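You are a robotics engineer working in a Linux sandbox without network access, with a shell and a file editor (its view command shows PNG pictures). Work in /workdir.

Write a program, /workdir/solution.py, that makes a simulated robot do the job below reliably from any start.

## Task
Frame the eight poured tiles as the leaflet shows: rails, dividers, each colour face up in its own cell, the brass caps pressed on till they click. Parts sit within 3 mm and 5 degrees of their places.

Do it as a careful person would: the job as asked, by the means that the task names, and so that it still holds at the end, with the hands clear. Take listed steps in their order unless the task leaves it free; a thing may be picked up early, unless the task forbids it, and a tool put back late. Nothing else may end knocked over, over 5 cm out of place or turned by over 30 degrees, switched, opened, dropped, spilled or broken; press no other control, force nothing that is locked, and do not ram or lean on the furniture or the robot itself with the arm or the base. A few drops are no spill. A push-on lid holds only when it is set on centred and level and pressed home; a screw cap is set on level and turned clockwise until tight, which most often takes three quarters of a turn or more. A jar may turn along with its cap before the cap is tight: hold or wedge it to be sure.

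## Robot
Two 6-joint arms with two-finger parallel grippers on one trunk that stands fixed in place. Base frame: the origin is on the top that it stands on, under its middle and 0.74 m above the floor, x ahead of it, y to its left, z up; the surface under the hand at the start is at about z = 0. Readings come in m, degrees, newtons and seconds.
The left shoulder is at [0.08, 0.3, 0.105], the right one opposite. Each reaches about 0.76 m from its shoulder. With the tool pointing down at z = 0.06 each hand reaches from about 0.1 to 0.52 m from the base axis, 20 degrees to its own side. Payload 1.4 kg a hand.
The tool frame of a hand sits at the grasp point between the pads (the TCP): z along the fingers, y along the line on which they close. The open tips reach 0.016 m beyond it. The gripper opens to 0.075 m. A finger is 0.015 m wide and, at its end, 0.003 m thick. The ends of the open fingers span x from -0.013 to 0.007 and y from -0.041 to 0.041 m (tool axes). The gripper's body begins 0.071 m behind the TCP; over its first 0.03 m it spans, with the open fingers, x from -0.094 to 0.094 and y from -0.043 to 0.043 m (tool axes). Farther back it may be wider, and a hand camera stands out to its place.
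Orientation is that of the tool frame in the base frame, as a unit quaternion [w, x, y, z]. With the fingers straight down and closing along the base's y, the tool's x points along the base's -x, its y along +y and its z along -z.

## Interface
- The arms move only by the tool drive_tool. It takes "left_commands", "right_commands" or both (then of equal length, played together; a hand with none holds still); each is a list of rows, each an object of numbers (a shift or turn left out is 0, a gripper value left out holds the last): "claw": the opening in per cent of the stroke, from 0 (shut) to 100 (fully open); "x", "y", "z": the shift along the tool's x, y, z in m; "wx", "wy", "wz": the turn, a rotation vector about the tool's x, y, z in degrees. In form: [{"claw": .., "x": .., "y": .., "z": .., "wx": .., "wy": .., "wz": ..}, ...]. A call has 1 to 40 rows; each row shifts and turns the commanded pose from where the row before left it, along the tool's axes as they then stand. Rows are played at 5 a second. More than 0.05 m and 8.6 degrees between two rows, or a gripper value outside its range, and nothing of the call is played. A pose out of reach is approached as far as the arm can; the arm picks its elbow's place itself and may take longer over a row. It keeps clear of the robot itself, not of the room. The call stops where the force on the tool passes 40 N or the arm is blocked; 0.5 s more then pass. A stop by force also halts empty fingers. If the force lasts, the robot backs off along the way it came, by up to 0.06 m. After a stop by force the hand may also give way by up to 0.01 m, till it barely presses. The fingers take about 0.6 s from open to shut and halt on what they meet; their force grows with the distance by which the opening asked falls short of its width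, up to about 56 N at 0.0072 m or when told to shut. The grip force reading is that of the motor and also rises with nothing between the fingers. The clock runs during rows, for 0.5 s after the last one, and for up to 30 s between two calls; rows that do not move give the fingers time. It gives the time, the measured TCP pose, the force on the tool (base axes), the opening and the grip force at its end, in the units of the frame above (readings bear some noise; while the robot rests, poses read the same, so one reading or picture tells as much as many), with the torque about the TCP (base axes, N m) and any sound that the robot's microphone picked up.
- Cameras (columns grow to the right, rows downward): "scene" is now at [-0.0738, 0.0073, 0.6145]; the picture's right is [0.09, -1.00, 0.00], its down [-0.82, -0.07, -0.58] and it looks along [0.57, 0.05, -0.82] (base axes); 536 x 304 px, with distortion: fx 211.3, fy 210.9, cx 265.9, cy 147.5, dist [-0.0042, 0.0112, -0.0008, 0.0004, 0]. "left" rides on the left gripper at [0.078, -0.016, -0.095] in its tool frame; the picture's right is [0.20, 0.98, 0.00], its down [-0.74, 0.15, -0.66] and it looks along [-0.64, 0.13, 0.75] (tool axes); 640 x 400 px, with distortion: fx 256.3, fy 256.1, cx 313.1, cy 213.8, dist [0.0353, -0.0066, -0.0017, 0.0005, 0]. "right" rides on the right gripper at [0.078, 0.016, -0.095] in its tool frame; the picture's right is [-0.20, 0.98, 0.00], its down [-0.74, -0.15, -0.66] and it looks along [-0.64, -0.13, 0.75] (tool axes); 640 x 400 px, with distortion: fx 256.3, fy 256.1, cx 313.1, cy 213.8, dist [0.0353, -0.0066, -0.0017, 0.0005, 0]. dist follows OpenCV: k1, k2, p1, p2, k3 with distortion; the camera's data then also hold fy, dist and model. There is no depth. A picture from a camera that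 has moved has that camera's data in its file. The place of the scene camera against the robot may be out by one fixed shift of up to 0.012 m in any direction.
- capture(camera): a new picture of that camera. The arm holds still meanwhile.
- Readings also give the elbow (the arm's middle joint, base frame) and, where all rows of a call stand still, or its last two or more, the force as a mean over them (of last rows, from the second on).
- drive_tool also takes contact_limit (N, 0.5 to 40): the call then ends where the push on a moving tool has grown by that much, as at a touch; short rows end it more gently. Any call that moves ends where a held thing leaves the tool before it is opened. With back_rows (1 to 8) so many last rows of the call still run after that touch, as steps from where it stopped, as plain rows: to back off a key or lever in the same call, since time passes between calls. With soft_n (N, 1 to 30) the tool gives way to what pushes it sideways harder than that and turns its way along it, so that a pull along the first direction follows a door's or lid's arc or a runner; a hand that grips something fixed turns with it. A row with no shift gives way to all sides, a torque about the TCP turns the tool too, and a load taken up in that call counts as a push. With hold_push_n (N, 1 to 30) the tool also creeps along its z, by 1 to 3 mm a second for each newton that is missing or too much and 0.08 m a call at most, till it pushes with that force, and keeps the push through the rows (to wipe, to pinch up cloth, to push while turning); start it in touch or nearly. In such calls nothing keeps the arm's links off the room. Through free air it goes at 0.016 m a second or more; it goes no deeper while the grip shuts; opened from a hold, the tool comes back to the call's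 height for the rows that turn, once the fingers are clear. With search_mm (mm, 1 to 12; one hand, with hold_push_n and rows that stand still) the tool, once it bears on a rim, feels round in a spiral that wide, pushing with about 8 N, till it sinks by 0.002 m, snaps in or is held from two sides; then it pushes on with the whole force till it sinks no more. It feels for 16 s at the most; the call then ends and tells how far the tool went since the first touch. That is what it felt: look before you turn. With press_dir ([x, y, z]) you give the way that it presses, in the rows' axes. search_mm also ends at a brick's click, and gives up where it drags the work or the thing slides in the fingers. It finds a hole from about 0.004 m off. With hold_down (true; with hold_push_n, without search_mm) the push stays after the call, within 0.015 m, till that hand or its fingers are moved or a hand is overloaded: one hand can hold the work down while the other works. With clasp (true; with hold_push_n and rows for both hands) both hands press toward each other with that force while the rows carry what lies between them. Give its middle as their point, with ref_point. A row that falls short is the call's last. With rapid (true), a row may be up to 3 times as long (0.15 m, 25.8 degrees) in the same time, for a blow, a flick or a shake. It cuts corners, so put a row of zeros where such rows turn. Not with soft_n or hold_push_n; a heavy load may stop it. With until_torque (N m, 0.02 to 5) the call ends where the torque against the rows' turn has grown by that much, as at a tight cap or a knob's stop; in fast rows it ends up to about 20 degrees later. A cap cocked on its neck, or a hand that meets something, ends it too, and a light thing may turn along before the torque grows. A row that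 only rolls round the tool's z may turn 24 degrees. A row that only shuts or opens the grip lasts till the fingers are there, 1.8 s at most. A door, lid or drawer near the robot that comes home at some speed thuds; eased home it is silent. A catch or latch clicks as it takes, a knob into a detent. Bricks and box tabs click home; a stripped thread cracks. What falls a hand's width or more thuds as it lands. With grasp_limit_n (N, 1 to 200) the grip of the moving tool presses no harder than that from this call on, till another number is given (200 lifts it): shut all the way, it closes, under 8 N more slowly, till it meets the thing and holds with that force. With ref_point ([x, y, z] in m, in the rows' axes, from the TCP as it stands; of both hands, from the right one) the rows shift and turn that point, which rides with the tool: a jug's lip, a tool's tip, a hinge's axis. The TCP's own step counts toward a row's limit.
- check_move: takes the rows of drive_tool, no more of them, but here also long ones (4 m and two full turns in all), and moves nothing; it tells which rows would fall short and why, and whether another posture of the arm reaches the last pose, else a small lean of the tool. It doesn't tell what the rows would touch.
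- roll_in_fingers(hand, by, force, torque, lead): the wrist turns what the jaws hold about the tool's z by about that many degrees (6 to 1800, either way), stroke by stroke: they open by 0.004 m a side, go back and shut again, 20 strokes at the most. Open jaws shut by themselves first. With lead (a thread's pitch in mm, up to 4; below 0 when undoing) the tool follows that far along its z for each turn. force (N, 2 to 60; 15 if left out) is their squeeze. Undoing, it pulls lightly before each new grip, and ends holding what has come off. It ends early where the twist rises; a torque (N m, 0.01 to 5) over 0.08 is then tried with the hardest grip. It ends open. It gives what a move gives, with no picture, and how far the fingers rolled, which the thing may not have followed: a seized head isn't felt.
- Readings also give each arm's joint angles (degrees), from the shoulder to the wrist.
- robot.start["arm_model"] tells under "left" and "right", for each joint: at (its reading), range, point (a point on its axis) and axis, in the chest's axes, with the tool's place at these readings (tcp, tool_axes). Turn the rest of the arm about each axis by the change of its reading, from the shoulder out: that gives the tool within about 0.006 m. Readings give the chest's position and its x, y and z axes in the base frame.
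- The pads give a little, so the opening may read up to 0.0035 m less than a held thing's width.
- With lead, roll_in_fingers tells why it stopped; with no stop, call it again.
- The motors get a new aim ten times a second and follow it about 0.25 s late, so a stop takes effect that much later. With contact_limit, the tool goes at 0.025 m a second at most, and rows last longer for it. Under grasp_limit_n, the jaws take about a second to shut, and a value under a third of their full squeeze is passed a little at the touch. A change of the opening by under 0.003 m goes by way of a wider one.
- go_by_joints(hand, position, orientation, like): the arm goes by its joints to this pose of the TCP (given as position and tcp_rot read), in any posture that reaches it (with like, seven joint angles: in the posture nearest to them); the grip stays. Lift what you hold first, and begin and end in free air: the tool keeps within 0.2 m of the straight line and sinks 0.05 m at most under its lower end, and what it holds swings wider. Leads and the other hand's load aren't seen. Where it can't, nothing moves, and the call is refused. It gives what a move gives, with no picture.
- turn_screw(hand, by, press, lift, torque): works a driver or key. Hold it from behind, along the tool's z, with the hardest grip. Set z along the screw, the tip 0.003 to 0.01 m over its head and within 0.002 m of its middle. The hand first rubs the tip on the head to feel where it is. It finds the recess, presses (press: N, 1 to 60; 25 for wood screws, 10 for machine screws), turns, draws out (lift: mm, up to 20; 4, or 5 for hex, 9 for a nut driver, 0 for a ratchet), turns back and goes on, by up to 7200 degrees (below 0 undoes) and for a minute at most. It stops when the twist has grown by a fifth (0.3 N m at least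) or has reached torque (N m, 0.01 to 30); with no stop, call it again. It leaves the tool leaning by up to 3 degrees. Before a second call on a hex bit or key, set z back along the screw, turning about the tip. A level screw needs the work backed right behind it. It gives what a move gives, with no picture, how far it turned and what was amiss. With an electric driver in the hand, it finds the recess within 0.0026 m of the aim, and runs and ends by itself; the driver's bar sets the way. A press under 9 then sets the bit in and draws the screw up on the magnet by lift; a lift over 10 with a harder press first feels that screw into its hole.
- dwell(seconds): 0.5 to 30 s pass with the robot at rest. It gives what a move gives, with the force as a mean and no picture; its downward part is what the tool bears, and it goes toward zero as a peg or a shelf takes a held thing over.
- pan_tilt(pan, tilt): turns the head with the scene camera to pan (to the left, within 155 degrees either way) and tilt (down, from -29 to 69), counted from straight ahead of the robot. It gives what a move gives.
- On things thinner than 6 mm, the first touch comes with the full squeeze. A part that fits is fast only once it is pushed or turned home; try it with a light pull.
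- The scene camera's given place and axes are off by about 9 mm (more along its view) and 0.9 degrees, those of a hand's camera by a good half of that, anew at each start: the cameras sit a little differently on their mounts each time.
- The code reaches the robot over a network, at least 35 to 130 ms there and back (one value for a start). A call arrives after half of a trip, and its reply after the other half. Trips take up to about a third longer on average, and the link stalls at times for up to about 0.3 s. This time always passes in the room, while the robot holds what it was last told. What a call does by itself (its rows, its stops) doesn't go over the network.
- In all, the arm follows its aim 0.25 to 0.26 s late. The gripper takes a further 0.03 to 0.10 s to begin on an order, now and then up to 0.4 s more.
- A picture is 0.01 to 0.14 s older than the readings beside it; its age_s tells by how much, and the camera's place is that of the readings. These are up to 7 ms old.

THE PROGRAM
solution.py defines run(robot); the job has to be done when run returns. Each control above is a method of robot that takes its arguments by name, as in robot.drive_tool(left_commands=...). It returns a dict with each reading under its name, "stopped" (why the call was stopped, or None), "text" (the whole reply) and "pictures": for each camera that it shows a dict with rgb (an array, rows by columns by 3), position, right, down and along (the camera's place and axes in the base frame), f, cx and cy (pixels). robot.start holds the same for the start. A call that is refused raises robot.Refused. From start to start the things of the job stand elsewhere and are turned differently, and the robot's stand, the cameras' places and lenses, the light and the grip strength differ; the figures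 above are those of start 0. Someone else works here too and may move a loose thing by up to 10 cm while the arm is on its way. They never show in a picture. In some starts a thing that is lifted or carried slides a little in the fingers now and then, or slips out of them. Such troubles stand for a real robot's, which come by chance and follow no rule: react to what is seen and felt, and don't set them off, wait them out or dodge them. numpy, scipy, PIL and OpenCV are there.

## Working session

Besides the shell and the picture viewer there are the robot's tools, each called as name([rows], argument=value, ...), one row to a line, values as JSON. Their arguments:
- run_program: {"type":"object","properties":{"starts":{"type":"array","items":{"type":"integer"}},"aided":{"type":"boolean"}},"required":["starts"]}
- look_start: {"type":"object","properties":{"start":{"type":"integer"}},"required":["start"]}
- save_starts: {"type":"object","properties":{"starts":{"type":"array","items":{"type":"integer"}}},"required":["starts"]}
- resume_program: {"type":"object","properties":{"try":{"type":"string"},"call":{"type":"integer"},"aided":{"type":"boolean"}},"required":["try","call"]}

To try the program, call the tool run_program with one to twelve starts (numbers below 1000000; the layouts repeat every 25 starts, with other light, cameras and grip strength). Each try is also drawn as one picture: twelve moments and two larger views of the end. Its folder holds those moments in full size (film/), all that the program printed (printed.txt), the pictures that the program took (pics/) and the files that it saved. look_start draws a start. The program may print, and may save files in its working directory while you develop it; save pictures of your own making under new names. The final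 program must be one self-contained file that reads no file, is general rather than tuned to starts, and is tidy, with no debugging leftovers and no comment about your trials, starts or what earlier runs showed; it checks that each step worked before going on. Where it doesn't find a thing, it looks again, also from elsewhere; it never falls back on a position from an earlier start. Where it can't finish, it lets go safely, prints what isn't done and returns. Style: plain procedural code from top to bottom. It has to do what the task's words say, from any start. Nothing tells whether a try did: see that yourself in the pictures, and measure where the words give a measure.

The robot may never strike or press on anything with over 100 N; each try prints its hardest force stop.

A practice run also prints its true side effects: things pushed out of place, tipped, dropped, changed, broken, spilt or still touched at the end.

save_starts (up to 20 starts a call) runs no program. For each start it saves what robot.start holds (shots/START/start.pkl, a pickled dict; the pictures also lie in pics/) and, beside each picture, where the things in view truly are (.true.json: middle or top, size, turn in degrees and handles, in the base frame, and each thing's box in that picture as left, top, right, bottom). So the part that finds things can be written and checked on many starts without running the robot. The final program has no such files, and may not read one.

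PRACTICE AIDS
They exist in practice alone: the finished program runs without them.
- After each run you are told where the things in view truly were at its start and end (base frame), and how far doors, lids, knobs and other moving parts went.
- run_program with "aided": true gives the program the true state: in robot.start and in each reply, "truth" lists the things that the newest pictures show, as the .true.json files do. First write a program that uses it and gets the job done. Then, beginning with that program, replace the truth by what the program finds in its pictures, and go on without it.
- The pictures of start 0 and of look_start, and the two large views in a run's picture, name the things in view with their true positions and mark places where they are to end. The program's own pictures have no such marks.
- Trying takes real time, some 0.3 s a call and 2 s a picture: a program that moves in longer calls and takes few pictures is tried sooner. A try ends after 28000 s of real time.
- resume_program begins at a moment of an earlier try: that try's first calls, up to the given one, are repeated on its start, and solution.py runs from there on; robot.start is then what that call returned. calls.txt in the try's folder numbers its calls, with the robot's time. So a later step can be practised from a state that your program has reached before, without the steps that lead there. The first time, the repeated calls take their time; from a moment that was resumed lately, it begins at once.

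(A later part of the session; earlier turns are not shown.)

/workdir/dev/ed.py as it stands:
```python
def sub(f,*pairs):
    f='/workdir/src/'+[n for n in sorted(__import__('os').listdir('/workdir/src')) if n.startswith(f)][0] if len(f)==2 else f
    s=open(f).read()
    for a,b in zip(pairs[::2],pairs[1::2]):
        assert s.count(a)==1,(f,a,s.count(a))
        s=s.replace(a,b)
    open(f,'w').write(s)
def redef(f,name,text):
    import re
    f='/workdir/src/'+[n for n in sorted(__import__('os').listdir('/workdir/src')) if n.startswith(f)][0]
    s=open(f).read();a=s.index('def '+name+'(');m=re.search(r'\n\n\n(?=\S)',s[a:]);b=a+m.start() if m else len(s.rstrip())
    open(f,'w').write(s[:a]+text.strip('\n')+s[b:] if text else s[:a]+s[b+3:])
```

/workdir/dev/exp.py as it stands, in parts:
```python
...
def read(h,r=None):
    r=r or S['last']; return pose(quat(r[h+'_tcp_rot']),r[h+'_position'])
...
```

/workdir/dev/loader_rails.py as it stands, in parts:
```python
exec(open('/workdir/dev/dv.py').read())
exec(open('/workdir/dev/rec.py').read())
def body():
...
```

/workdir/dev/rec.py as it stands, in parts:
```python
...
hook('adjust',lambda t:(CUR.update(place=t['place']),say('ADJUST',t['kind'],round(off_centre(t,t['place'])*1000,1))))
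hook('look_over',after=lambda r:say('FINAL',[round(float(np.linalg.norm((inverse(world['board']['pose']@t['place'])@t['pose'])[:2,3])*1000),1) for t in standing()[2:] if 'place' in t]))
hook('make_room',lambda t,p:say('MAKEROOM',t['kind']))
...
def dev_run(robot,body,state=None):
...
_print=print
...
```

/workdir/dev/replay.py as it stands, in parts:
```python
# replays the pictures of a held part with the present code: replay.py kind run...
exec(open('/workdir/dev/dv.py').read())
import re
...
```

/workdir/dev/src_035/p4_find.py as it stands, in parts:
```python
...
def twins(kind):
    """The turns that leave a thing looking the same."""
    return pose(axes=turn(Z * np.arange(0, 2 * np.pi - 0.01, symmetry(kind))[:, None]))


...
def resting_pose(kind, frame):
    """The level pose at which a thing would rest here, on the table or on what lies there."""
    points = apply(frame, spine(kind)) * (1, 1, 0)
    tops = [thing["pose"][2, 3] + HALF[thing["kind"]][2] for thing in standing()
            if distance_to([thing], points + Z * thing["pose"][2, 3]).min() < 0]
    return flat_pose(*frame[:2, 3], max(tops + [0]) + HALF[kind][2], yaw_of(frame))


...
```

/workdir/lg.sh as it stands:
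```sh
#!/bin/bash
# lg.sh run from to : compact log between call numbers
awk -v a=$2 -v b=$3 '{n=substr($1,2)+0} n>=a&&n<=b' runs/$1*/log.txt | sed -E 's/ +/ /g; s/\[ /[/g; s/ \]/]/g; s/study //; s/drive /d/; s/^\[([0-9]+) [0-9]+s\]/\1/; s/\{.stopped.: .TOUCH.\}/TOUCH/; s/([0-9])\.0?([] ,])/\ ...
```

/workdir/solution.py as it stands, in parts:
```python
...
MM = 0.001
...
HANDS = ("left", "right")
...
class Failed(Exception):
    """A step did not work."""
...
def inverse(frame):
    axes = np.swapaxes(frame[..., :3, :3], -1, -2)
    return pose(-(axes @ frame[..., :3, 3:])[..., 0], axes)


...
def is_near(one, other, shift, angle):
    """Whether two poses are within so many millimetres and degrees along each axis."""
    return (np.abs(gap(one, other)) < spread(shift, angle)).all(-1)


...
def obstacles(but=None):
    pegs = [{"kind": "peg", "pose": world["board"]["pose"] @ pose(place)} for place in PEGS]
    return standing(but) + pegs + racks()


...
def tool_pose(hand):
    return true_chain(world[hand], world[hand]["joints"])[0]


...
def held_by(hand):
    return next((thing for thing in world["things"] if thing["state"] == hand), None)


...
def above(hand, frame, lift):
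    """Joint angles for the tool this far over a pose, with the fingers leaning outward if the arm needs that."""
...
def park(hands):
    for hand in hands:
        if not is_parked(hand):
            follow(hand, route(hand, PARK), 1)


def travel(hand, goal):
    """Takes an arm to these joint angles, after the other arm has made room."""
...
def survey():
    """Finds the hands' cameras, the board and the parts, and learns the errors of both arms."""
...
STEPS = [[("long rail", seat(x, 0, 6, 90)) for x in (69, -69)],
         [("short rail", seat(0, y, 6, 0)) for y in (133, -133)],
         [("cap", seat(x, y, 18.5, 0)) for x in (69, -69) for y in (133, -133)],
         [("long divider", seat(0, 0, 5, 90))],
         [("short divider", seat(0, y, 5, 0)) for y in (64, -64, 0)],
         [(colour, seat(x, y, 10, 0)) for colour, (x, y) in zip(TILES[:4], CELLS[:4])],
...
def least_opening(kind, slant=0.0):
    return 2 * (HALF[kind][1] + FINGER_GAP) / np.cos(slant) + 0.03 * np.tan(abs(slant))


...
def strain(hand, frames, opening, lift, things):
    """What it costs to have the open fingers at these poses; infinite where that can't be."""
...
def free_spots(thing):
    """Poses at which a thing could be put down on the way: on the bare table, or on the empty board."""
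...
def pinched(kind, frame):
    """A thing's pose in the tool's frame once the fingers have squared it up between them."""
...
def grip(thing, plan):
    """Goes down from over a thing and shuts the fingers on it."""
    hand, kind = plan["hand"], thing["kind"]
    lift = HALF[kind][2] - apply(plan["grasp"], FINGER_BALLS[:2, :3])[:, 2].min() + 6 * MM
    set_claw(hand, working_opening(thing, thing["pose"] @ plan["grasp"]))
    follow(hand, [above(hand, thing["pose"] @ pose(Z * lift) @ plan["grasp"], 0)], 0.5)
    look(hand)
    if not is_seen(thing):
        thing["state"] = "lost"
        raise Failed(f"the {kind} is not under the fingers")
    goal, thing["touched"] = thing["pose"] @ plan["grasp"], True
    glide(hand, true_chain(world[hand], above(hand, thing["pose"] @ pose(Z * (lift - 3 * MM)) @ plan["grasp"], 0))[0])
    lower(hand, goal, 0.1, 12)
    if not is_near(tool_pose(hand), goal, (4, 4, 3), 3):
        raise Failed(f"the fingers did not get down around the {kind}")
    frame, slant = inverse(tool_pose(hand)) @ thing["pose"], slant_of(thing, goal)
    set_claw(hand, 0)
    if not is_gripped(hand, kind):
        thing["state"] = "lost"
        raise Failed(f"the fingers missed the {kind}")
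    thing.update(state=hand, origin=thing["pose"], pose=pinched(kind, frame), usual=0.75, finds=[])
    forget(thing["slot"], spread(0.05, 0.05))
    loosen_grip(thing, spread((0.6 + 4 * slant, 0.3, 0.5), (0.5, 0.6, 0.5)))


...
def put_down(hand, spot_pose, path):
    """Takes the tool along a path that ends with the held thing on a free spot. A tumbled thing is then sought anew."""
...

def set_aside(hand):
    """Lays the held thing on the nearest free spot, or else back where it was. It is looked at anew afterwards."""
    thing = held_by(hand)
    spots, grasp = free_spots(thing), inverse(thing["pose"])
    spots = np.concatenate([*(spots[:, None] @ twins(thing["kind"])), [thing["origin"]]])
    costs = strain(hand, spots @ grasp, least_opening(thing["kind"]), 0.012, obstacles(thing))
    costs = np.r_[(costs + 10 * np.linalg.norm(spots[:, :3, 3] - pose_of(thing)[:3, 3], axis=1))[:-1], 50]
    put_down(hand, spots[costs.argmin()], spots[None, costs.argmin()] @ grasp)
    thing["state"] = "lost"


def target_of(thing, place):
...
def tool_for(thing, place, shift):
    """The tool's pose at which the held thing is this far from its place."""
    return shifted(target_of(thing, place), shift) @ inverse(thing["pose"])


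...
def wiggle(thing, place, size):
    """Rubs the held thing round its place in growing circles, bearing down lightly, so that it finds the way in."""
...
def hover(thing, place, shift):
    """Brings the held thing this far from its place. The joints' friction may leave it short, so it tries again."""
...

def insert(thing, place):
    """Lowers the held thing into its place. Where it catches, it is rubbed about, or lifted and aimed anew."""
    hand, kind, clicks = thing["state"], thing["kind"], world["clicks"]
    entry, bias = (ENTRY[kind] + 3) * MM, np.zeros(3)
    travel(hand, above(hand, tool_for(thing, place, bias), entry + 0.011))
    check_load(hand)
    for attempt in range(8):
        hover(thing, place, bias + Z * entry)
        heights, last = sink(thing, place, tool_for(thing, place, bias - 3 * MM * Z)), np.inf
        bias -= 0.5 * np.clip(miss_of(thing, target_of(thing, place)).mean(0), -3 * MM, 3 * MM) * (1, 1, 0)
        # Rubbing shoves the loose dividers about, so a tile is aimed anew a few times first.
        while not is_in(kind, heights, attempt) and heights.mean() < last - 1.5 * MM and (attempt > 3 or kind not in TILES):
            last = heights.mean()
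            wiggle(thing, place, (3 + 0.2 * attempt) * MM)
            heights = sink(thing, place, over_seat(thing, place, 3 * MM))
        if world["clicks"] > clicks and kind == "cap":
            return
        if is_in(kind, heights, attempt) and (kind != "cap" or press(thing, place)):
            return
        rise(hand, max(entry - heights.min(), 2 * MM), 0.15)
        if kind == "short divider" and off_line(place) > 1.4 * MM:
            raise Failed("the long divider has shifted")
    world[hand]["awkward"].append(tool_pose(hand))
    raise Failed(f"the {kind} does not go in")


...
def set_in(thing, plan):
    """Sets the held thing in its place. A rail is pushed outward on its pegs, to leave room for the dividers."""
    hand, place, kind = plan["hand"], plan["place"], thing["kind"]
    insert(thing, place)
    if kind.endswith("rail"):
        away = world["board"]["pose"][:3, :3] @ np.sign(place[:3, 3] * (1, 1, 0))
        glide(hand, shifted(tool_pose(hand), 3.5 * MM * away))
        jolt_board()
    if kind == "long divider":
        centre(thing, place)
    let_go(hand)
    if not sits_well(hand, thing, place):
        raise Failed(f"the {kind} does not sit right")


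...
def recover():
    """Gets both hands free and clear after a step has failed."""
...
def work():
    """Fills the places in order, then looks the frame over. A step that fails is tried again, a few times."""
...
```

```bash
cd /workdir; export OPENBLAS_NUM_THREADS=1; grep -E "^\[22[2-7] " runs/036_start240/log.txt | cut -c1-600; echo; ./lg.sh 036_start235 279 362 330 | cut -c1-330; cat src/p6_survey.py
```

```text
[222 345s] PRINT Trying again: the short rail does not go in
[223 346s] PUT short rail 1 [ 209. -367.    6.]
[224 346s] drive r 13 352.5 F [0.6, -1.0, 0.3] op 0.021 {'right hand out of reach, approached as far as the arm can': "row 12 (row 12: the arm would meet the robot's body; short by 0.019 m and 1.0 degrees)"}
[225 349s] drive r 2 49.7 F [1.2, 0.5, 1.1] op 0.021 {'right hand out of reach, approached as far as the arm can': "row 1 (row 1: the arm would meet the robot's body; short by 0.025 m and 1.0 degrees)"}
[226 350s] drive r 2 49.7 F [0.9, -0.7, -0.7] op 0.021 {'right hand out of reach, approached as far as the arm can': "row 1 (row 1: the arm would meet the robot's body; short by 0.024 m and 1.0 degrees)"}
[226 351s] PRINT Trying again: the right arm did not get to its place
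[227 352s] PUT short rail 1 [ 209. -367.    6.]

279 r 0.99 cam 0.5 
279 SITS True 107 1 0.98 0.88 [-0.1 -0 0 0 -0 -0] true z 19 t0
279 === BRING short rail [0 -133]
279 plan short rail [135 -186] r c1.9 p-10 h2 
280 dr 2 0 200 F [1.6, 0.7, -0.3] op 0.0441 
282 r 0.94 cam 1.9 
283 dr 2 0 200 F [0, -0.9, -0.1] op 0.0331 
285 r 0.59 cam 0.5 ['short rail:262:0.10']
285 PRINT Trying again: the short rail is not under the fingers
286 === BRING short rail [0 -133]
286 SEARCH short rail [135.56 -185.05 5.99]
288 r 0.94 cam 0.9 
290 s 0.98 cam 0.5 
293 r 0.00 cam 0 
295 r 0.99 cam 0.9 
297 r 0.91 cam 0.6 
297 EXAMINED True short rail [52 -209 6] tilt 0 from [49 -205] [([0.051, -0.198, 0.006], -66, 0)]
297 plan short rail [52 -209] rR c8.4 p5 h67 [131 -124 6]
298 dr 2 0 200 F [0, 0.1, 1] op 0.0444 
300 r 0.82 cam 0.9 
301 dr 2 0 200 F [0.2, -1.3, 0.6] op 0.033 
302 dr 2 34.3 F [-0.7, -0.9, 1] op 0.033 {'right hand out of reach, approached as far as the arm can': "row 2 (row 2: the arm would meet the robot's body; short by 0.008 m and 0 degrees)"}
303 r 0.90 cam 0.6 
304 dr 1 10.7 F [-0.4, -0.1, 1.1] op 0.033 {'right hand out of reach, approached as far as the arm can': "row 1 (row 1: the arm would meet the robot's body; short by 0.01 m and 0 degrees)"}
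305 dr 5 22.2 12 F [-1.2, -0.4, 1.6] op 0.033 {'right hand out of reach, approached as far as the arm can': "row 1 (row 1: the arm would meet the robot's body; short by 0.004 m and 0 degrees)"}
306 dr 5 22.1 12 F [-0.5, -0.5, 0.5] op 0.033 {'right hand out of reach, approached as far as the arm can': "row 1 (row 1: the arm would meet the robot's body; short by 0.004 m and 0 degrees)"}
306 PRINT Trying again: the fingers did not get down around the short rail
307 === BRING short rail [0 -133]
307 plan short rail [53 -210] rR c8.5 p-10 r-10 h32 [146 -149 6]
308 dr 2 0 200 F [0.5, 0.1, -0.1] op 0.0441 
310 r 0.97 cam 0.7 
311 dr 2 0 200 F [-0.5, 0.1, -0.1] op 0.0332 
312 dr 2 37.9 F [0.1, -1, 0.6] op 0.0332 {'right hand out of reach, approached as far as the arm can': "row 1 (row 1: the arm would meet the robot's body; short by 0.013 m and 0 degrees)"}
313 r 0.97 cam 0.2 
314 dr 3 35 F [0.2, -0.9, 0.6] op 0.0332 {'right hand out of reach, approached as far as the arm can': "row 1 (row 1: the arm would meet the robot's body; short by 0.012 m and 0 degrees)"}
315 dr 10 44.3 12 F [1, 0.3, 0.6] op 0.0332 {'right hand out of reach, approached as far as the arm can': "row 1 (row 1: the arm would meet the robot's body; short by 0.004 m and 0 degrees)"}
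316 dr 10 44.3 12 F [0.4, 0, 0.8] op 0.0332 {'right hand out of reach, approached as far as the arm can': "row 1 (row 1: the arm would meet the robot's body; short by 0.005 m and 0 degrees)"}
316 PRINT Trying again: the fingers did not get down around the short rail
316 === BRING short rail [0 -133]
316 plan short rail [52 -210] rR c9.2 p-5 r10 h31 [97 -130 6]
317 dr 2 0 200 F [1.5, -0.8, -0.3] op 0.0441 
319 r 0.97 cam 0.6 
320 dr 2 0 200 F [0.7, 0.1, -0.2] op 0.0331 
321 dr 2 40 F [-1.7, -0.9, 0.4] op 0.0331 {'right hand out of reach, approached as far as the arm can': "row 2 (row 2: the arm would meet the robot's body; short by 0.019 m and 0 degrees)"}
322 r 0.99 cam 0.8 
323 dr 2 22.8 F [-1, -0.8, 0.7] op 0.0331 {'right hand out of reach, approached as far as the arm can': "row 1 (row 1: the arm would meet the robot's body; short by 0.011 m and 0 degrees)"}
324 dr 8 31.6 12 F [0.6, -0.2, 0.7] op 0.0331 {'right hand out of reach, approached as far as the arm can': "row 2 (row 2: the arm would meet the robot's body; short by 0.005 m and 0 degrees)"}
325 dr 7 30.9 12 F [0.1, 0, 0.5] op 0.0331 {'right hand out of reach, approached as far as the arm can': "row 1 (row 1: the arm would meet the robot's body; short by 0.004 m and 0 degrees)"}
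325 PRINT Trying again: the fingers did not get down around the short rail
326 === BRING short rail [0 -133]
326 plan short rail [52 -209] rR c8.1 p-0 s-35 h31 [134 -138 6]
327 dr 2 0 200 F [0.2, -0.1, 0.9] op 0.0712 
329 r 0.99 cam 1 
330 dr 2 0 200 F [1.1, -0.2, -0.3] op 0.06 
332 r 0.96 cam 1 
334 dr 3 12 12 F [-0.4, 0.6, 3.3] op 0.0599 
335 dr 2 0 200 F [-0.3, 0.2, 3.5] op 0.0208 
335 pinch [25.5 17.5 11.3] op [0.0748, 0.0208]
337 r 0.96 cam 1.2 held 182:0.80:0.91 slid [3.5 0.8 -0.9] 
337 PUT short rail 1 [134 -138 6]
338 dr 38 272.1 F [-0.5, -0.3, -0.4] op 0 {'stopped': 'stopped in row 8 (right hand): the held thing left the tool; the commanded pose is now the measured one'}
338 PRINT Trying again: the right arm stopped: stopped in row 8 (right hand): the held thing left the tool; the commanded pose is now the measured one
339 dr 2 0 200 F [0.6, 0.4, -1.4] op 0.032 
339 === BRING short rail [0 -133]
339 SEARCH short rail [26.23 -147.32 93.17]
341 r 0.98 cam 0.5 
343 r 0.00 cam 0 
345 r 0.94 cam 0.6 
347 r 0.92 cam 0.4 
349 r 0.00 cam 0 
351 r 0.73 cam 0.2 ['short divider:33:0.00', 'short divider:52:0.04', 'pink:23:0.09']
353 r 0.93 cam 0.4 
353 EXAMINED True short rail [47 -169 6] tilt 0 from [23 -151] [([0.045, -0.158, 0.006], -37, 0)]
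353 plan short rail [47 -169] r c1.5 p-0 h1 
354 dr 2 0 200 F [0.3, 1.2, 1.3] op 0.0441 
356 r 0.92 cam 1.1 
357 dr 2 0 200 F [0.3, 0.7, 0] op 0.0329 
359 r 0.87 cam 1.1 
361 dr 3 11.6 12 F [0.6, 0.9, 2.6] op 0.0329 
362 dr 2 0 200 F [-1.4, 0.9, 0] op 0.021 
362 pinch [1.4 0.9 11.9] op [0.0748, 0.021]


# ---------------------------------------------------------------- looking around

def view_over(hand, point, distance, ways):
    """Joint angles from which the hand's camera sees a point from about this far, aslant along one of these ways."""
    way = outward(hand, point)
    yaws, pitches, leans = (grid.ravel() * DEG for grid in np.meshgrid(range(-90, 91, 15), range(-10, 51, 10), (0, -25, 25)))
    axes = turn(np.cross(way, Z) * pitches[:, None] + way * leans[:, None])
    axes = axes @ turn(Z * (np.arctan2(way[1], way[0]) + yaws[:, None])) @ DOWN
    joints, room = solve(world[hand], pose(point - axes @ (0.03, 0, distance), axes))
    least = np.min(clearances(hand, joints, hand_balls(STROKE), obstacles()), 0)
    sight = axes @ (-0.048, 0, distance + 0.095)
    slant = (sight @ np.transpose(ways)).max(1) / (distance + 0.1)
    hidden = ramp(tall_distance(point - np.linspace(0.25 * sight, 0.75 * sight, 5)).min(0), 0.01, -0.02)
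    scores = 5 * np.minimum(slant, 0.6) - 0.3 * np.abs(yaws) - np.abs(pitches - 0.1) - 2 * np.abs(leans) - 8 * hidden
    scores = np.where((room > 2 * DEG) & (least > 0.025), scores, -np.inf)
    return joints[scores.argmax()] if np.isfinite(scores.max()) else None


def glance(hands, point, distance, way=np.zeros(3)):
    """The view of a point from the first of these hands that can get there; or None."""
    for hand in hands:
        joints = view_over(hand, point, distance, [way])
        if joints is not None:
            travel(hand, joints)
            return take_stock(look(hand))
    return None


def handiest(point):
    """The hands by their distance from a point; one that is out already counts as nearer."""
    return sorted(HANDS, key=lambda hand: np.linalg.norm(point - foot_of(hand)) + 0.15 * is_parked(hand))


def peer_at(point):
    """Looks at a point and the table around it from some new side."""
    for _ in range(12):
        aim = (point + world["random"].normal(size=3) * 0.05) * (1, 1, 0)
        if glance([HANDS[world["random"].integers(2)]], aim, world["random"].uniform(0.11, 0.26)):
            return


def shows_table(view, thing):
    """Whether a view shows bare table where a good part of a thing's top should be."""
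    half = HALF[thing["kind"]]
    top = np.array([(x, y, 1) for x in np.linspace(-0.8, 0.8, 9) for y in (-0.5, 0, 0.5)]) * half
    pixels = project(view, apply(inverse(camera_pose(view)) @ thing["pose"], top))
    return sample(chance_of(view, "table"), pixels[None]).mean() > 0.2


def take_stock(view):
    """Loose parts that a view shows to be gone are lost, and the bare table in it is mapped."""
    if view["matched"]:
        for thing in standing():
            near = view["camera"] == "scene" or is_near(camera_pose(view), thing["pose"], 250, 360)
            if near and thing["state"] == "loose" and thing["samples"] > 5 and thing["agreement"] < 0.4:
                thing["state"] = "lost" if shows_table(view, thing) else "loose"
        map_table(view)
    return view


def overview():
    """Looks at everything with the scene camera, with both arms out of its way."""
    park(HANDS)
    return take_stock(look("scene"))


def find_camera(hand):
    """Learns where the camera sits against the fingers, from a picture taken at rest."""
    arm, picture = world[hand], order("capture", camera=hand)["pictures"][hand]
    arm["nominal mount"] = arm["mount"] = inverse(chain(arm, arm["joints"])[0]) @ given_pose(picture)
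    mount = find_mount(make_view(hand, picture), arm["nominal mount"], opening_of(hand))
    arm["mount"] = arm["mount"] if mount is None else mount
    return mount is not None


def survey():
    """Finds the hands' cameras, the board and the parts, and learns the errors of both arms."""
    for hand in HANDS:
        found = False
        for bearing in (world[hand]["joints"][0] / DEG, -100):
            follow(hand, np.radians([[bearing, 0, 70, 80, 90, 0]]), 1)
            set_claw(hand, STROKE)
            found = found or find_camera(hand)
        follow(hand, [PARK], 1)
        if not found and not find_camera(hand):
            raise Failed(f"the {hand} camera does not show the fingers")
    for pan in (world["robot"].start["head pan, tilt"][0], 0, 35, -35):
        order("pan_tilt", pan=pan, tilt=58)
        if find_board(look("scene")):
            break
    else:
        raise Failed("the board is not in sight")
    view = overview()
    find_fixtures(view)
    find_parts(view)
    study(view)
    map_table(view)
    # The rack hides a patch of the table from the head, so a part that was not seen is sought there first.
    for thing in world["things"]:
        if thing["state"] == "lost":
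            thing["pose"] = world["nest"]["pose"] @ pose(FIXTURES["rack"] + 0.18 * X)
    middle = world["nest"]["pose"][:3, 3] * (1, 1, 0)
    for hand in HANDS:
        way = outward(hand, middle)
        nearer = way * max(np.linalg.norm(middle - foot_of(hand)) - 0.5, 0)
        for shift, distance in ((0, 0.2), (0.14, 0.13), (-0.14, 0.13)):
            glance([hand], middle - nearer + np.cross(Z, way) * shift, distance)


def swirls(scenes, frame):
    """Above 0 if the top face of a tile with this pose is seen to bear a pattern, below 0 if it is seen to be plain."""
    face, amounts = np.c_[(np.indices((37, 37)).reshape(2, -1).T - 18) * MM, np.full(37 * 37, 0.01)], []
    for view, outer, others in scenes:
        points, light = apply(outer @ frame, face), np.log(view["image"].sum(2) + 30)
        lines = np.abs(cv2.GaussianBlur(light, (0, 0), 1) - cv2.GaussianBlur(light, (0, 0), 2.5))
        pixels = project(view, points)
        shown = cast(points[:, :2] / points[:, 2:], others)[0] > points[:, 2]
        shown &= ((pixels > 0) & (pixels < light.shape[::-1])).all(1)
        if -(outer @ frame)[:3, 2] @ points[0] > 0.25 * np.linalg.norm(points[0]) and shown.mean() > 0.5:
            amounts.append(np.median(sample(lines, pixels[None, shown])) - 0.005)
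    return max(amounts, default=0)


def rate(kind, frame, count, share):
    """A fit as (merit, share of edges that agree, kind, pose). To be sunk in, afloat or aslant tells against it."""
    kind, frame = most_level(upright(kind), frame @ stance_turn(kind))
    points = apply(frame, np.vstack([part["edges"][:, :3] for part in SHAPES[kind]]))
    sunk = -min(points[:, 2].min(), distance_to(standing()[:2], points).min())
    afloat = min(points[:, 2].min(), distance_to(obstacles(), points).min())
    share -= 0.2 * ramp(sunk, 2 * MM, 6 * MM) + 0.1 * ramp(afloat, 2 * MM, 6 * MM)
    share -= 0.08 * ramp(np.arccos(min(frame[2, 2], 1)), 8 * DEG, 30 * DEG)
    return (count + 20) ** (0.25 if is_bar(kind) else 1) * (share - 0.5), share, kind, frame


def fit_stance(scenes, kind, starts):
    """The best fit of a thing from these starts in one stance."""
    sway = 0.005 / HALF[kind].max() / DEG
    doubt, stress = np.diag(spread(5, (10 if is_bar(kind) else sway, sway, sway)) ** 2), 4 if is_bar(kind) else 1
    for stages, kept in ((((14, 2), (7, 1)), 3), (((6, 1), (3, 1), (3, 1)), 1)):
        fits = [fit_alone(scenes, SHAPES[kind], start, doubt, stages, stress) for start in starts]
        fits.sort(key=lambda fit: -rate(kind, *fit)[0])
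        starts = [fit[0] for fit in fits[:kept]]
    return rate(kind, *fits[0])


def best_stance(part, scenes, frame, touched):
    """How a part lies near a pose, from several views: the share of edges that agree, its kind and its pose.

    One that the fingers have not touched is likely to be upright.
    """
    random, area, fits = world["random"], np.repeat(frame[:2, 3], 2) + np.array([-1, 1, -1, 1]) * (HALF[part][0] + 0.06), []
    for kind in (part, part + STANCES[1]):
        seen = [max(sightings(view, kind, area), key=lambda entry: entry[0], default=(0, frame))[1] for view, _, _ in scenes]
        scatter = spread(3, (4, 0.005 / HALF[kind].max() / DEG, 0.003 / HALF[kind].max() / DEG))
        starts = [resting_pose(kind, guess) @ step(scatter * random.normal(size=6) * (number > 0))
                  for guess in seen + [frame] for number in range(5)]
        fits.append(fit_stance(scenes, kind, starts))
    best = max(fits, key=lambda fit: fit[0])
    for kind in [part + stance for stance in STANCES]:
        bases = best[3] @ pose(Z * (HALF[kind][2] - HALF[best[2]][2])), resting_pose(kind, best[3])
        yaws = np.arange(0, symmetry(kind) - 0.01, np.pi / 6 if part == "cap" else np.pi)
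        fits += [fit_stance(scenes, kind, [base @ flat_pose(0, 0, 0, yaw)]) for yaw in yaws for base in bases]
    _, share, kind, frame = max(fits, key=lambda fit: fit[0] * (1 if touched or fit[2] == part else 0.65))
    faces = frame @ stance_turn(kind) @ pose(axes=turn(np.outer((0, np.pi), X)))
    return share, *most_level(part, max(faces[:1 + (part in TILES)], key=lambda face: swirls(scenes, face)))


def views_around(part, frame):
    """Scenes that show a part near this pose from three sides."""
    middle, end = frame[:3, 3], frame[:3, 0] * max(HALF[part][0] - 0.04, 0)
    hands, scenes = handiest(middle), []
    way = outward(hands[0], middle)
    side = frame[:3, 1] if is_bar(part) else np.cross(Z, way)
    for point, way in ((middle + end, side), (middle - end, -side), (middle, way * (not is_bar(part)))):
        view = glance(hands, point, 0.07 if part == "cap" else 0.11, way) or glance(hands, point, 0.2, way)
        scenes += [scene_of(view)] if view else []
    return scenes


def examine(thing, frame):
    """Looks closely at what may be a lost part. Notes how it lies, if the edges of some stance fit."""
    part, share = upright(thing["kind"]), 0
    for _ in range(2):
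        scenes, aim = views_around(part, frame), frame[:3, 3]
        if not scenes:
            break
        share, kind, frame = best_stance(part, scenes, frame, thing["touched"])
        if share < 0.45 or np.linalg.norm(frame[:3, 3] - aim) < 0.025:
            break
    if share < (0.55 if part in TILES else 0.62) or not may_lie(kind, frame):
        return False
    rest, sway = resting_pose(kind, frame), 0.001 / HALF[part][0] / DEG
    thing.update(kind=kind, state="loose", pose=frame, finds=thing["finds"] + [frame])
    forget(thing["slot"], spread(1, (1.5, sway, sway)))
    if is_near(frame, rest, 4.5, 10 if kind == "cap" else 4):
        lay(thing, rest, 1.5, sway)
    return True


def search(thing):
    """Looks for a lost part: around its last place, then from the head, then all over the table.

    A place where it was found twice and yet could not be gripped is passed over.
    """
    part, area, finds = upright(thing["kind"]), kit_area(), thing["finds"]
    tried = [frame for frame in finds if sum(is_near(frame, other, 15, 180) for other in finds) > 1]
    last = resting_pose(part, thing["pose"])
    grid = [np.array([x, y, 0]) for y in np.linspace(area[2] + 0.1, area[3] - 0.1, 5) for x in (0.58, 0.38, 0.18)]
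    for point in [last[:3, 3], None] + sorted(grid, key=lambda point: np.linalg.norm(point - last[:3, 3])):
        view = overview() if point is None else glance(handiest(point), point, 0.17) or glance(HANDS, point, 0.24)
        found = [(score - np.linalg.norm(frame[:3, 3] - last[:3, 3]), frame) for kind in (part, part + STANCES[1])
                 for score, frame in (sightings(view, kind, area) if view else []) if score > 0.25]
        found, most = [frame for _, frame in sorted(found, key=lambda entry: -entry[0])], len(tried) + 2
        for frame in found[:1] + [last] * (point is None) + found[1:]:
            if len(tried) < most and not any(is_near(frame, other, 15, 180) for other in tried):
                tried.append(frame)
                if examine(thing, frame):
                    return
    thing.update(state="missing", finds=[])
```

```bash
cd /workdir; export OPENBLAS_NUM_THREADS=1; grep -n '"origin"\|origin=' src/*.py; sed -n '/^def resting_pose/,/^def /p' src/p4_find.py; cat > /tmp/e.py <<'E'
exec(open('/workdir/dev/ed.py').read())
sub('p8','thing.update(state=hand, origin=thing["pose"], pose=pinched(kind, frame), usual=0.75, finds=[])',
 'thing.update(state=hand, pose=pinched(kind, frame), as_gripped=frame, gripped_at=goal, usual=0.75, asides=0, finds=[])',
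'''            wiggle(thing, place, (3 + 0.2 * attempt) * MM)
''','''            on_pegs = kind == "short rail" and heights.max() < 9 * MM
            wiggle(thing, place, (3 + 3 * on_pegs + 0.2 * attempt) * MM)
''',
'''    travel(hand, above(hand, tool_for(thing, place, bias), entry + 0.011))
''','''    check_turn(thing, place)
    travel(hand, above(hand, tool_for(thing, place, bias), entry + 0.011))
''',
'''        hover(thing, place, bias + Z * entry)
''','''        check_turn(thing, place)
        hover(thing, place, bias + Z * entry)
''',
'''def insert(thing, place):''','''def check_turn(thing, place):
    """Fails if the held thing has turned so far in the fingers that the hand has no room to set it in its place."""
    if not is_near(thing["pose"], thing["as_gripped"], 50, 10) and np.isinf(strain(
            thing["state"], tool_for(thing, place, 2 * MM * Z)[None], least_opening(thing["kind"]), 0, obstacles(thing))):
        raise Failed(f"the {thing['kind']} has turned in the fingers")


def insert(thing, place):''')
redef('p8','set_aside','''def set_aside(hand):
    """Lays the held thing on the nearest free spot, or else back where it was. It is looked at anew afterwards."""
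    thing = held_by(hand)
    goals = (free_spots(thing)[:, None] @ twins(thing["kind"])).reshape(-1, 4, 4) @ inverse(thing["pose"])
    costs = strain(hand, goals, least_opening(thing["kind"]), 0.012, obstacles(thing))
    costs += 10 * np.linalg.norm(goals[:, :3, 3] - tool_pose(hand)[:3, 3], axis=1)
    thing["asides"] += 1
    goal = goals[costs.argmin()] if np.isfinite(costs).any() and thing["asides"] % 2 else thing["gripped_at"]
    put_down(hand, resting_pose(thing["kind"], goal @ thing["pose"]), goal[None])
    thing["state"] = "lost"
''')
E
python3 /tmp/e.py; cat > dev/loader_prov.py <<'E'
exec(open('/workdir/dev/dv.py').read())
import inspect
exec(inspect.getsource(set_in).replace('3.5 * MM * away','(3.5 if kind=="short rail" else -2.5) * MM * away'))
exec(open('/workdir/dev/rec.py').read())
def body():
    survey()
    del STEPS[2:]
    globals()['look_over']=lambda:None
    work();recover();park(HANDS);_print('ALL SET')
def run(robot):
    dev_run(robot,body)
E
cp dev/loader_prov.py solution.py; (cd /tmp && python3 /workdir/solution.py && echo ok)
```

```text
src/p8_skills.py:99:    thing.update(state=hand, origin=thing["pose"], pose=pinched(kind, frame), usual=0.75, finds=[])
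src/p8_skills.py:161:    spots = np.concatenate([*(spots[:, None] @ twins(thing["kind"])), [thing["origin"]]])
def resting_pose(kind, frame):
    """The level pose at which a thing would rest here, on the table or on what lies there."""
    points = apply(frame, spine(kind)) * (1, 1, 0)
    tops = [thing["pose"][2, 3] + HALF[thing["kind"]][2] for thing in standing()
            if distance_to([thing], points + Z * thing["pose"][2, 3]).min() < 0]
    return flat_pose(*frame[:2, 3], max(tops + [0]) + HALF[kind][2], yaw_of(frame))


def may_lie(kind, frame, slack=0.008):
ok
```

run_program(starts=[240,265,235,267,260,242], aided=true)

```text
start 240: the program ran to its end; ended at 223 s after 158 calls; force stops 0; side effects: none; picture: runs/037_start240/film.png
truly, at the start (base frame, m): long frame rail middle [0.498, -0.181, 0.006], turned -89.0 degrees; short frame rail middle [0.39, -0.535, 0.006], turned 7.0 degrees; long frame rail middle [0.208, -0.102, 0.006], turned -85.0 degrees; short frame rail middle [0.205, -0.365, 0.006], turned 7.0 degrees; long divider middle [0.293, -0.459, 0.005], turned 12.0 degrees; short divider middle [0.381, -0.382, 0.005], turned 172.0 degrees; short divider middle [0.472, -0.43, 0.005], turned -84.0 degrees; short divider middle [0.51, -0.433, 0.005], turned -88.0 degrees; teal poured tile middle [0.398, 0.079, 0.01], turned 28.0 degrees; gold poured tile middle [0.089, 0.061, 0.01], turned -144.0 degrees; cream poured tile middle [0.394, 0.184, 0.01], turned -25.0 degrees; green poured tile middle [0.295, 0.076, 0.01], turned -153.0 degrees; blue poured tile middle [0.615, 0.184, 0.01], turned 123.0 degrees; purple poured tile middle [0.485, 0.02, 0.01], turned -99.0 degrees; pink poured tile middle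 [0.31, 0.22, 0.01], turned 11.0 degrees; red poured tile middle [0.49, 0.15, 0.01], turned -78.0 degrees
truly, at the end (base frame, m): long frame rail middle [0.294, -0.176, 0.019], turned -90.0 degrees; short frame rail middle [0.364, -0.309, 0.019], turned 0.0 degrees; long frame rail middle [0.432, -0.175, 0.019], turned -90.0 degrees; short frame rail middle [0.363, -0.042, 0.019], turned 0.0 degrees; long divider middle [0.293, -0.459, 0.005], turned 12.0 degrees; short divider middle [0.381, -0.382, 0.005], turned 172.0 degrees; short divider middle [0.472, -0.43, 0.005], turned -84.0 degrees; short divider middle [0.51, -0.433, 0.005], turned -88.0 degrees; teal poured tile middle [0.398, 0.079, 0.01], turned 28.0 degrees; gold poured tile middle [0.089, 0.061, 0.01], turned -144.0 degrees; cream poured tile middle [0.394, 0.184, 0.01], turned -25.0 degrees; green poured tile middle [0.295, 0.076, 0.01], turned -153.0 degrees; blue poured tile middle [0.615, 0.184, 0.01], turned 123.0 degrees; purple poured tile middle [0.485, 0.02, 0.01], turned -99.0 degrees; pink poured tile middle [0.31, 0.22, 0.01], turned 11.0 degrees; red poured tile middle [0.49, 0.15, 0.01], turned -78.0 degrees
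ALL SET

start 265: the program ran to its end; ended at 214 s after 156 calls; force stops 0; side effects: none; picture: runs/037_start265/film.png
truly, at the start (base frame, m): long frame rail middle [0.498, -0.181, 0.006], turned -89.0 degrees; short frame rail middle [0.39, -0.535, 0.006], turned 7.0 degrees; long frame rail middle [0.208, -0.102, 0.006], turned -85.0 degrees; short frame rail middle [0.205, -0.365, 0.006], turned 7.0 degrees; long divider middle [0.293, -0.459, 0.005], turned 12.0 degrees; short divider middle [0.381, -0.382, 0.005], turned 172.0 degrees; short divider middle [0.472, -0.43, 0.005], turned -84.0 degrees; short divider middle [0.51, -0.433, 0.005], turned -88.0 degrees; teal poured tile middle [0.398, 0.079, 0.01], turned 28.0 degrees; gold poured tile middle [0.089, 0.061, 0.01], turned -144.0 degrees; cream poured tile middle [0.394, 0.184, 0.01], turned -25.0 degrees; green poured tile middle [0.295, 0.076, 0.01], turned -153.0 degrees; blue poured tile middle [0.615, 0.184, 0.01], turned 123.0 degrees; purple poured tile middle [0.485, 0.02, 0.01], turned -99.0 degrees; pink poured tile middle [0.31, 0.22, 0.01], turned 11.0 degrees; red poured tile middle [0.49, 0.15, 0.01], turned -78.0 degrees
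truly, at the end (base frame, m): long frame rail middle [0.294, -0.175, 0.019], turned -90.0 degrees; short frame rail middle [0.363, -0.309, 0.019], turned 0.0 degrees; long frame rail middle [0.433, -0.175, 0.019], turned -90.0 degrees; short frame rail middle [0.364, -0.042, 0.019], turned 0.0 degrees; long divider middle [0.293, -0.459, 0.005], turned 12.0 degrees; short divider middle [0.381, -0.382, 0.005], turned 172.0 degrees; short divider middle [0.472, -0.43, 0.005], turned -84.0 degrees; short divider middle [0.51, -0.433, 0.005], turned -88.0 degrees; teal poured tile middle [0.398, 0.079, 0.01], turned 28.0 degrees; gold poured tile middle [0.089, 0.061, 0.01], turned -144.0 degrees; cream poured tile middle [0.394, 0.184, 0.01], turned -25.0 degrees; green poured tile middle [0.295, 0.076, 0.01], turned -153.0 degrees; blue poured tile middle [0.615, 0.184, 0.01], turned 123.0 degrees; purple poured tile middle [0.485, 0.02, 0.01], turned -99.0 degrees; pink poured tile middle [0.31, 0.22, 0.01], turned 11.0 degrees; red poured tile middle [0.49, 0.15, 0.01], turned -78.0 degrees
ALL SET

start 235: the program ran to its end; ended at 207 s after 140 calls; force stops 0; side effects: none; picture: runs/037_start235/film.png
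truly, at the start (base frame, m): long frame rail middle [0.501, -0.066, 0.006], turned -90.0 degrees; short frame rail middle [0.133, -0.174, 0.006], turned -70.0 degrees; long frame rail middle [0.237, -0.121, 0.006], turned -92.0 degrees; short frame rail middle [0.273, -0.31, 0.006], turned 171.0 degrees; long divider middle [0.239, -0.408, 0.005], turned 20.0 degrees; short divider middle [0.402, -0.323, 0.005], turned -90.0 degrees; short divider middle [0.519, -0.283, 0.005], turned -164.0 degrees; short divider middle [0.592, -0.421, 0.005], turned -65.0 degrees; teal poured tile middle [0.317, 0.341, 0.01], turned 47.0 degrees; gold poured tile middle [0.445, 0.301, 0.01], turned -171.0 degrees; cream poured tile middle [0.584, 0.283, 0.01], turned 101.0 degrees; green poured tile middle [0.166, -0.012, 0.01], turned 118.0 degrees; blue poured tile middle [0.381, 0.181, 0.01], turned -171.0 degrees; purple poured tile middle [0.276, 0.148, 0.01], turned 109.0 degrees; pink poured tile middle [0.071, 0.097, 0.01], turned 36.0 degrees; red poured tile middle [0.219, 0.274, 0.01], turned -12.0 degrees
truly, at the end (base frame, m): long frame rail middle [0.294, -0.075, 0.019], turned -90.0 degrees; short frame rail middle [0.363, -0.208, 0.019], turned 180.0 degrees; long frame rail middle [0.432, -0.075, 0.019], turned -90.0 degrees; short frame rail middle [0.363, 0.059, 0.019], turned 180.0 degrees; long divider middle [0.239, -0.408, 0.005], turned 20.0 degrees; short divider middle [0.402, -0.323, 0.005], turned -90.0 degrees; short divider middle [0.519, -0.283, 0.005], turned -164.0 degrees; short divider middle [0.592, -0.421, 0.005], turned -65.0 degrees; teal poured tile middle [0.317, 0.341, 0.01], turned 47.0 degrees; gold poured tile middle [0.445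, 0.301, 0.01], turned -171.0 degrees; cream poured tile middle [0.584, 0.283, 0.01], turned 101.0 degrees; green poured tile middle [0.166, -0.012, 0.01], turned 118.0 degrees; blue poured tile middle [0.381, 0.181, 0.01], turned -171.0 degrees; purple poured tile middle [0.276, 0.148, 0.01], turned 109.0 degrees; pink poured tile middle [0.071, 0.097, 0.01], turned 36.0 degrees; red poured tile middle [0.219, 0.274, 0.01], turned -12.0 degrees
ALL SET

start 267: the program ran to its end; ended at 308 s after 204 calls; force stops 0; side effects: none; picture: runs/037_start267/film.png
truly, at the start (base frame, m): long frame rail middle [0.514, 0.007, 0.006], turned -89.0 degrees; short frame rail middle [0.282, -0.195, 0.006], turned 8.0 degrees; long frame rail middle [0.224, 0.005, 0.006], turned -96.0 degrees; short frame rail middle [0.129, -0.142, 0.006], turned 82.0 degrees; long divider middle [0.347, -0.326, 0.005], turned 6.0 degrees; short divider middle [0.644, -0.208, 0.005], turned 53.0 degrees; short divider middle [0.458, -0.212, 0.005], turned -94.0 degrees; short divider middle [0.57, -0.238, 0.005], turned 94.0 degrees; teal poured tile middle [0.334, 0.316, 0.01], turned 104.0 degrees; gold poured tile middle [0.38, 0.213, 0.01], turned -92.0 degrees; cream poured tile middle [0.157, 0.217, 0.01], turned 144.0 degrees; green poured tile middle [0.523, 0.379, 0.01], turned -13.0 degrees; blue poured tile middle [0.35, 0.403, 0.01], turned 40.0 degrees; purple poured tile middle [0.26, 0.238, 0.01], turned 176.0 degrees; red poured tile middle [0.423, 0.287, 0.01], turned -68.0 degrees; corner cap middle [0.522, -0.327, 0.007], turned 132.0 degrees
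truly, at the end (base frame, m): long frame rail middle [0.294, 0.025, 0.019], turned -90.0 degrees; short frame rail middle [0.364, -0.108, 0.019], turned 0.0 degrees; long frame rail middle [0.433, 0.026, 0.019], turned -90.0 degrees; short frame rail middle [0.363, 0.159, 0.019], turned -180.0 degrees; long divider middle [0.347, -0.326, 0.005], turned 6.0 degrees; short divider middle [0.644, -0.208, 0.005], turned 53.0 degrees; short divider middle [0.458, -0.212, 0.005], turned -94.0 degrees; short divider middle [0.57, -0.238, 0.005], turned 94.0 degrees; teal poured tile middle [0.334, 0.316, 0.01], turned 104.0 degrees; gold poured tile middle [0.38, 0.213, 0.01], turned -92.0 degrees; cream poured tile middle [0.157, 0.217, 0.01], turned 144.0 degrees; green poured tile middle [0.523, 0.379, 0.01], turned -13.0 degrees; blue poured tile middle [0.35, 0.403, 0.01], turned 40.0 degrees; purple poured tile middle [0.26, 0.238, 0.01], turned 176.0 degrees; pink poured tile middle [0.183, 0.424, 0.01], turned -98.0 degrees; red poured tile middle [0.423, 0.287, 0.01], turned -68.0 degrees
ALL SET

start 260: the program ran to its end; ended at 184 s after 133 calls; force stops 0; side effects: none; picture: runs/037_start260/film.png
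truly, at the start (base frame, m): long frame rail middle [0.501, -0.066, 0.006], turned -90.0 degrees; short frame rail middle [0.133, -0.174, 0.006], turned -70.0 degrees; long frame rail middle [0.237, -0.121, 0.006], turned -92.0 degrees; short frame rail middle [0.273, -0.31, 0.006], turned 171.0 degrees; long divider middle [0.239, -0.408, 0.005], turned 20.0 degrees; short divider middle [0.402, -0.323, 0.005], turned -90.0 degrees; short divider middle [0.519, -0.283, 0.005], turned -164.0 degrees; short divider middle [0.592, -0.421, 0.005], turned -65.0 degrees; teal poured tile middle [0.317, 0.341, 0.01], turned 47.0 degrees; gold poured tile middle [0.445, 0.301, 0.01], turned -171.0 degrees; cream poured tile middle [0.584, 0.283, 0.01], turned 101.0 degrees; green poured tile middle [0.166, -0.012, 0.01], turned 118.0 degrees; blue poured tile middle [0.381, 0.181, 0.01], turned -171.0 degrees; purple poured tile middle [0.276, 0.148, 0.01], turned 109.0 degrees; pink poured tile middle [0.071, 0.097, 0.01], turned 36.0 degrees; red poured tile middle [0.219, 0.274, 0.01], turned -12.0 degrees
truly, at the end (base frame, m): long frame rail middle [0.294, -0.075, 0.019], turned -90.0 degrees; short frame rail middle [0.363, -0.208, 0.019], turned 180.0 degrees; long frame rail middle [0.432, -0.076, 0.019], turned -90.0 degrees; short frame rail middle [0.364, 0.058, 0.019], turned 180.0 degrees; long divider middle [0.239, -0.408, 0.005], turned 20.0 degrees; short divider middle [0.402, -0.323, 0.005], turned -90.0 degrees; short divider middle [0.519, -0.283, 0.005], turned -164.0 degrees; short divider middle [0.592, -0.421, 0.005], turned -65.0 degrees; teal poured tile middle [0.317, 0.341, 0.01], turned 47.0 degrees; gold poured tile middle [0.445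, 0.301, 0.01], turned -171.0 degrees; cream poured tile middle [0.584, 0.283, 0.01], turned 101.0 degrees; green poured tile middle [0.166, -0.012, 0.01], turned 118.0 degrees; blue poured tile middle [0.381, 0.181, 0.01], turned -171.0 degrees; purple poured tile middle [0.276, 0.148, 0.01], turned 109.0 degrees; pink poured tile middle [0.071, 0.097, 0.01], turned 36.0 degrees; red poured tile middle [0.219, 0.274, 0.01], turned -12.0 degrees
ALL SET

start 242: the program ran to its end; ended at 501 s after 320 calls; force stops 0; side effects: none; picture: runs/037_start242/film.png
truly, at the start (base frame, m): long frame rail middle [0.514, 0.007, 0.006], turned -89.0 degrees; short frame rail middle [0.282, -0.195, 0.006], turned 8.0 degrees; long frame rail middle [0.224, 0.005, 0.006], turned -96.0 degrees; short frame rail middle [0.129, -0.142, 0.006], turned 82.0 degrees; long divider middle [0.347, -0.326, 0.005], turned 6.0 degrees; short divider middle [0.644, -0.208, 0.005], turned 53.0 degrees; short divider middle [0.458, -0.212, 0.005], turned -94.0 degrees; short divider middle [0.57, -0.238, 0.005], turned 94.0 degrees; teal poured tile middle [0.334, 0.316, 0.01], turned 104.0 degrees; gold poured tile middle [0.38, 0.213, 0.01], turned -92.0 degrees; cream poured tile middle [0.157, 0.217, 0.01], turned 144.0 degrees; green poured tile middle [0.523, 0.379, 0.01], turned -13.0 degrees; blue poured tile middle [0.35, 0.403, 0.01], turned 40.0 degrees; purple poured tile middle [0.26, 0.238, 0.01], turned 176.0 degrees; red poured tile middle [0.423, 0.287, 0.01], turned -68.0 degrees; corner cap middle [0.522, -0.327, 0.007], turned 132.0 degrees
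truly, at the end (base frame, m): long frame rail middle [0.293, 0.026, 0.019], turned -90.0 degrees; short frame rail middle [0.362, -0.107, 0.019], turned 0.0 degrees; long frame rail middle [0.431, 0.026, 0.019], turned -90.0 degrees; short frame rail middle [0.362, 0.159, 0.019], turned 180.0 degrees; long divider middle [0.347, -0.326, 0.005], turned 6.0 degrees; short divider middle [0.644, -0.208, 0.005], turned 53.0 degrees; short divider middle [0.458, -0.212, 0.005], turned -94.0 degrees; short divider middle [0.57, -0.238, 0.005], turned 94.0 degrees; teal poured tile middle [0.334, 0.316, 0.01], turned 104.0 degrees; gold poured tile middle [0.38, 0.213, 0.01], turned -92.0 degrees; cream poured tile middle [0.157, 0.217, 0.01], turned 144.0 degrees; green poured tile middle [0.523, 0.379, 0.01], turned -13.0 degrees; blue poured tile middle [0.35, 0.403, 0.01], turned 40.0 degrees; purple poured tile middle [0.26, 0.238, 0.01], turned 176.0 degrees; pink poured tile middle [0.183, 0.424, 0.01], turned -98.0 degrees; red poured tile middle [0.423, 0.287, 0.01], turned -68.0 degrees
ALL SET
```

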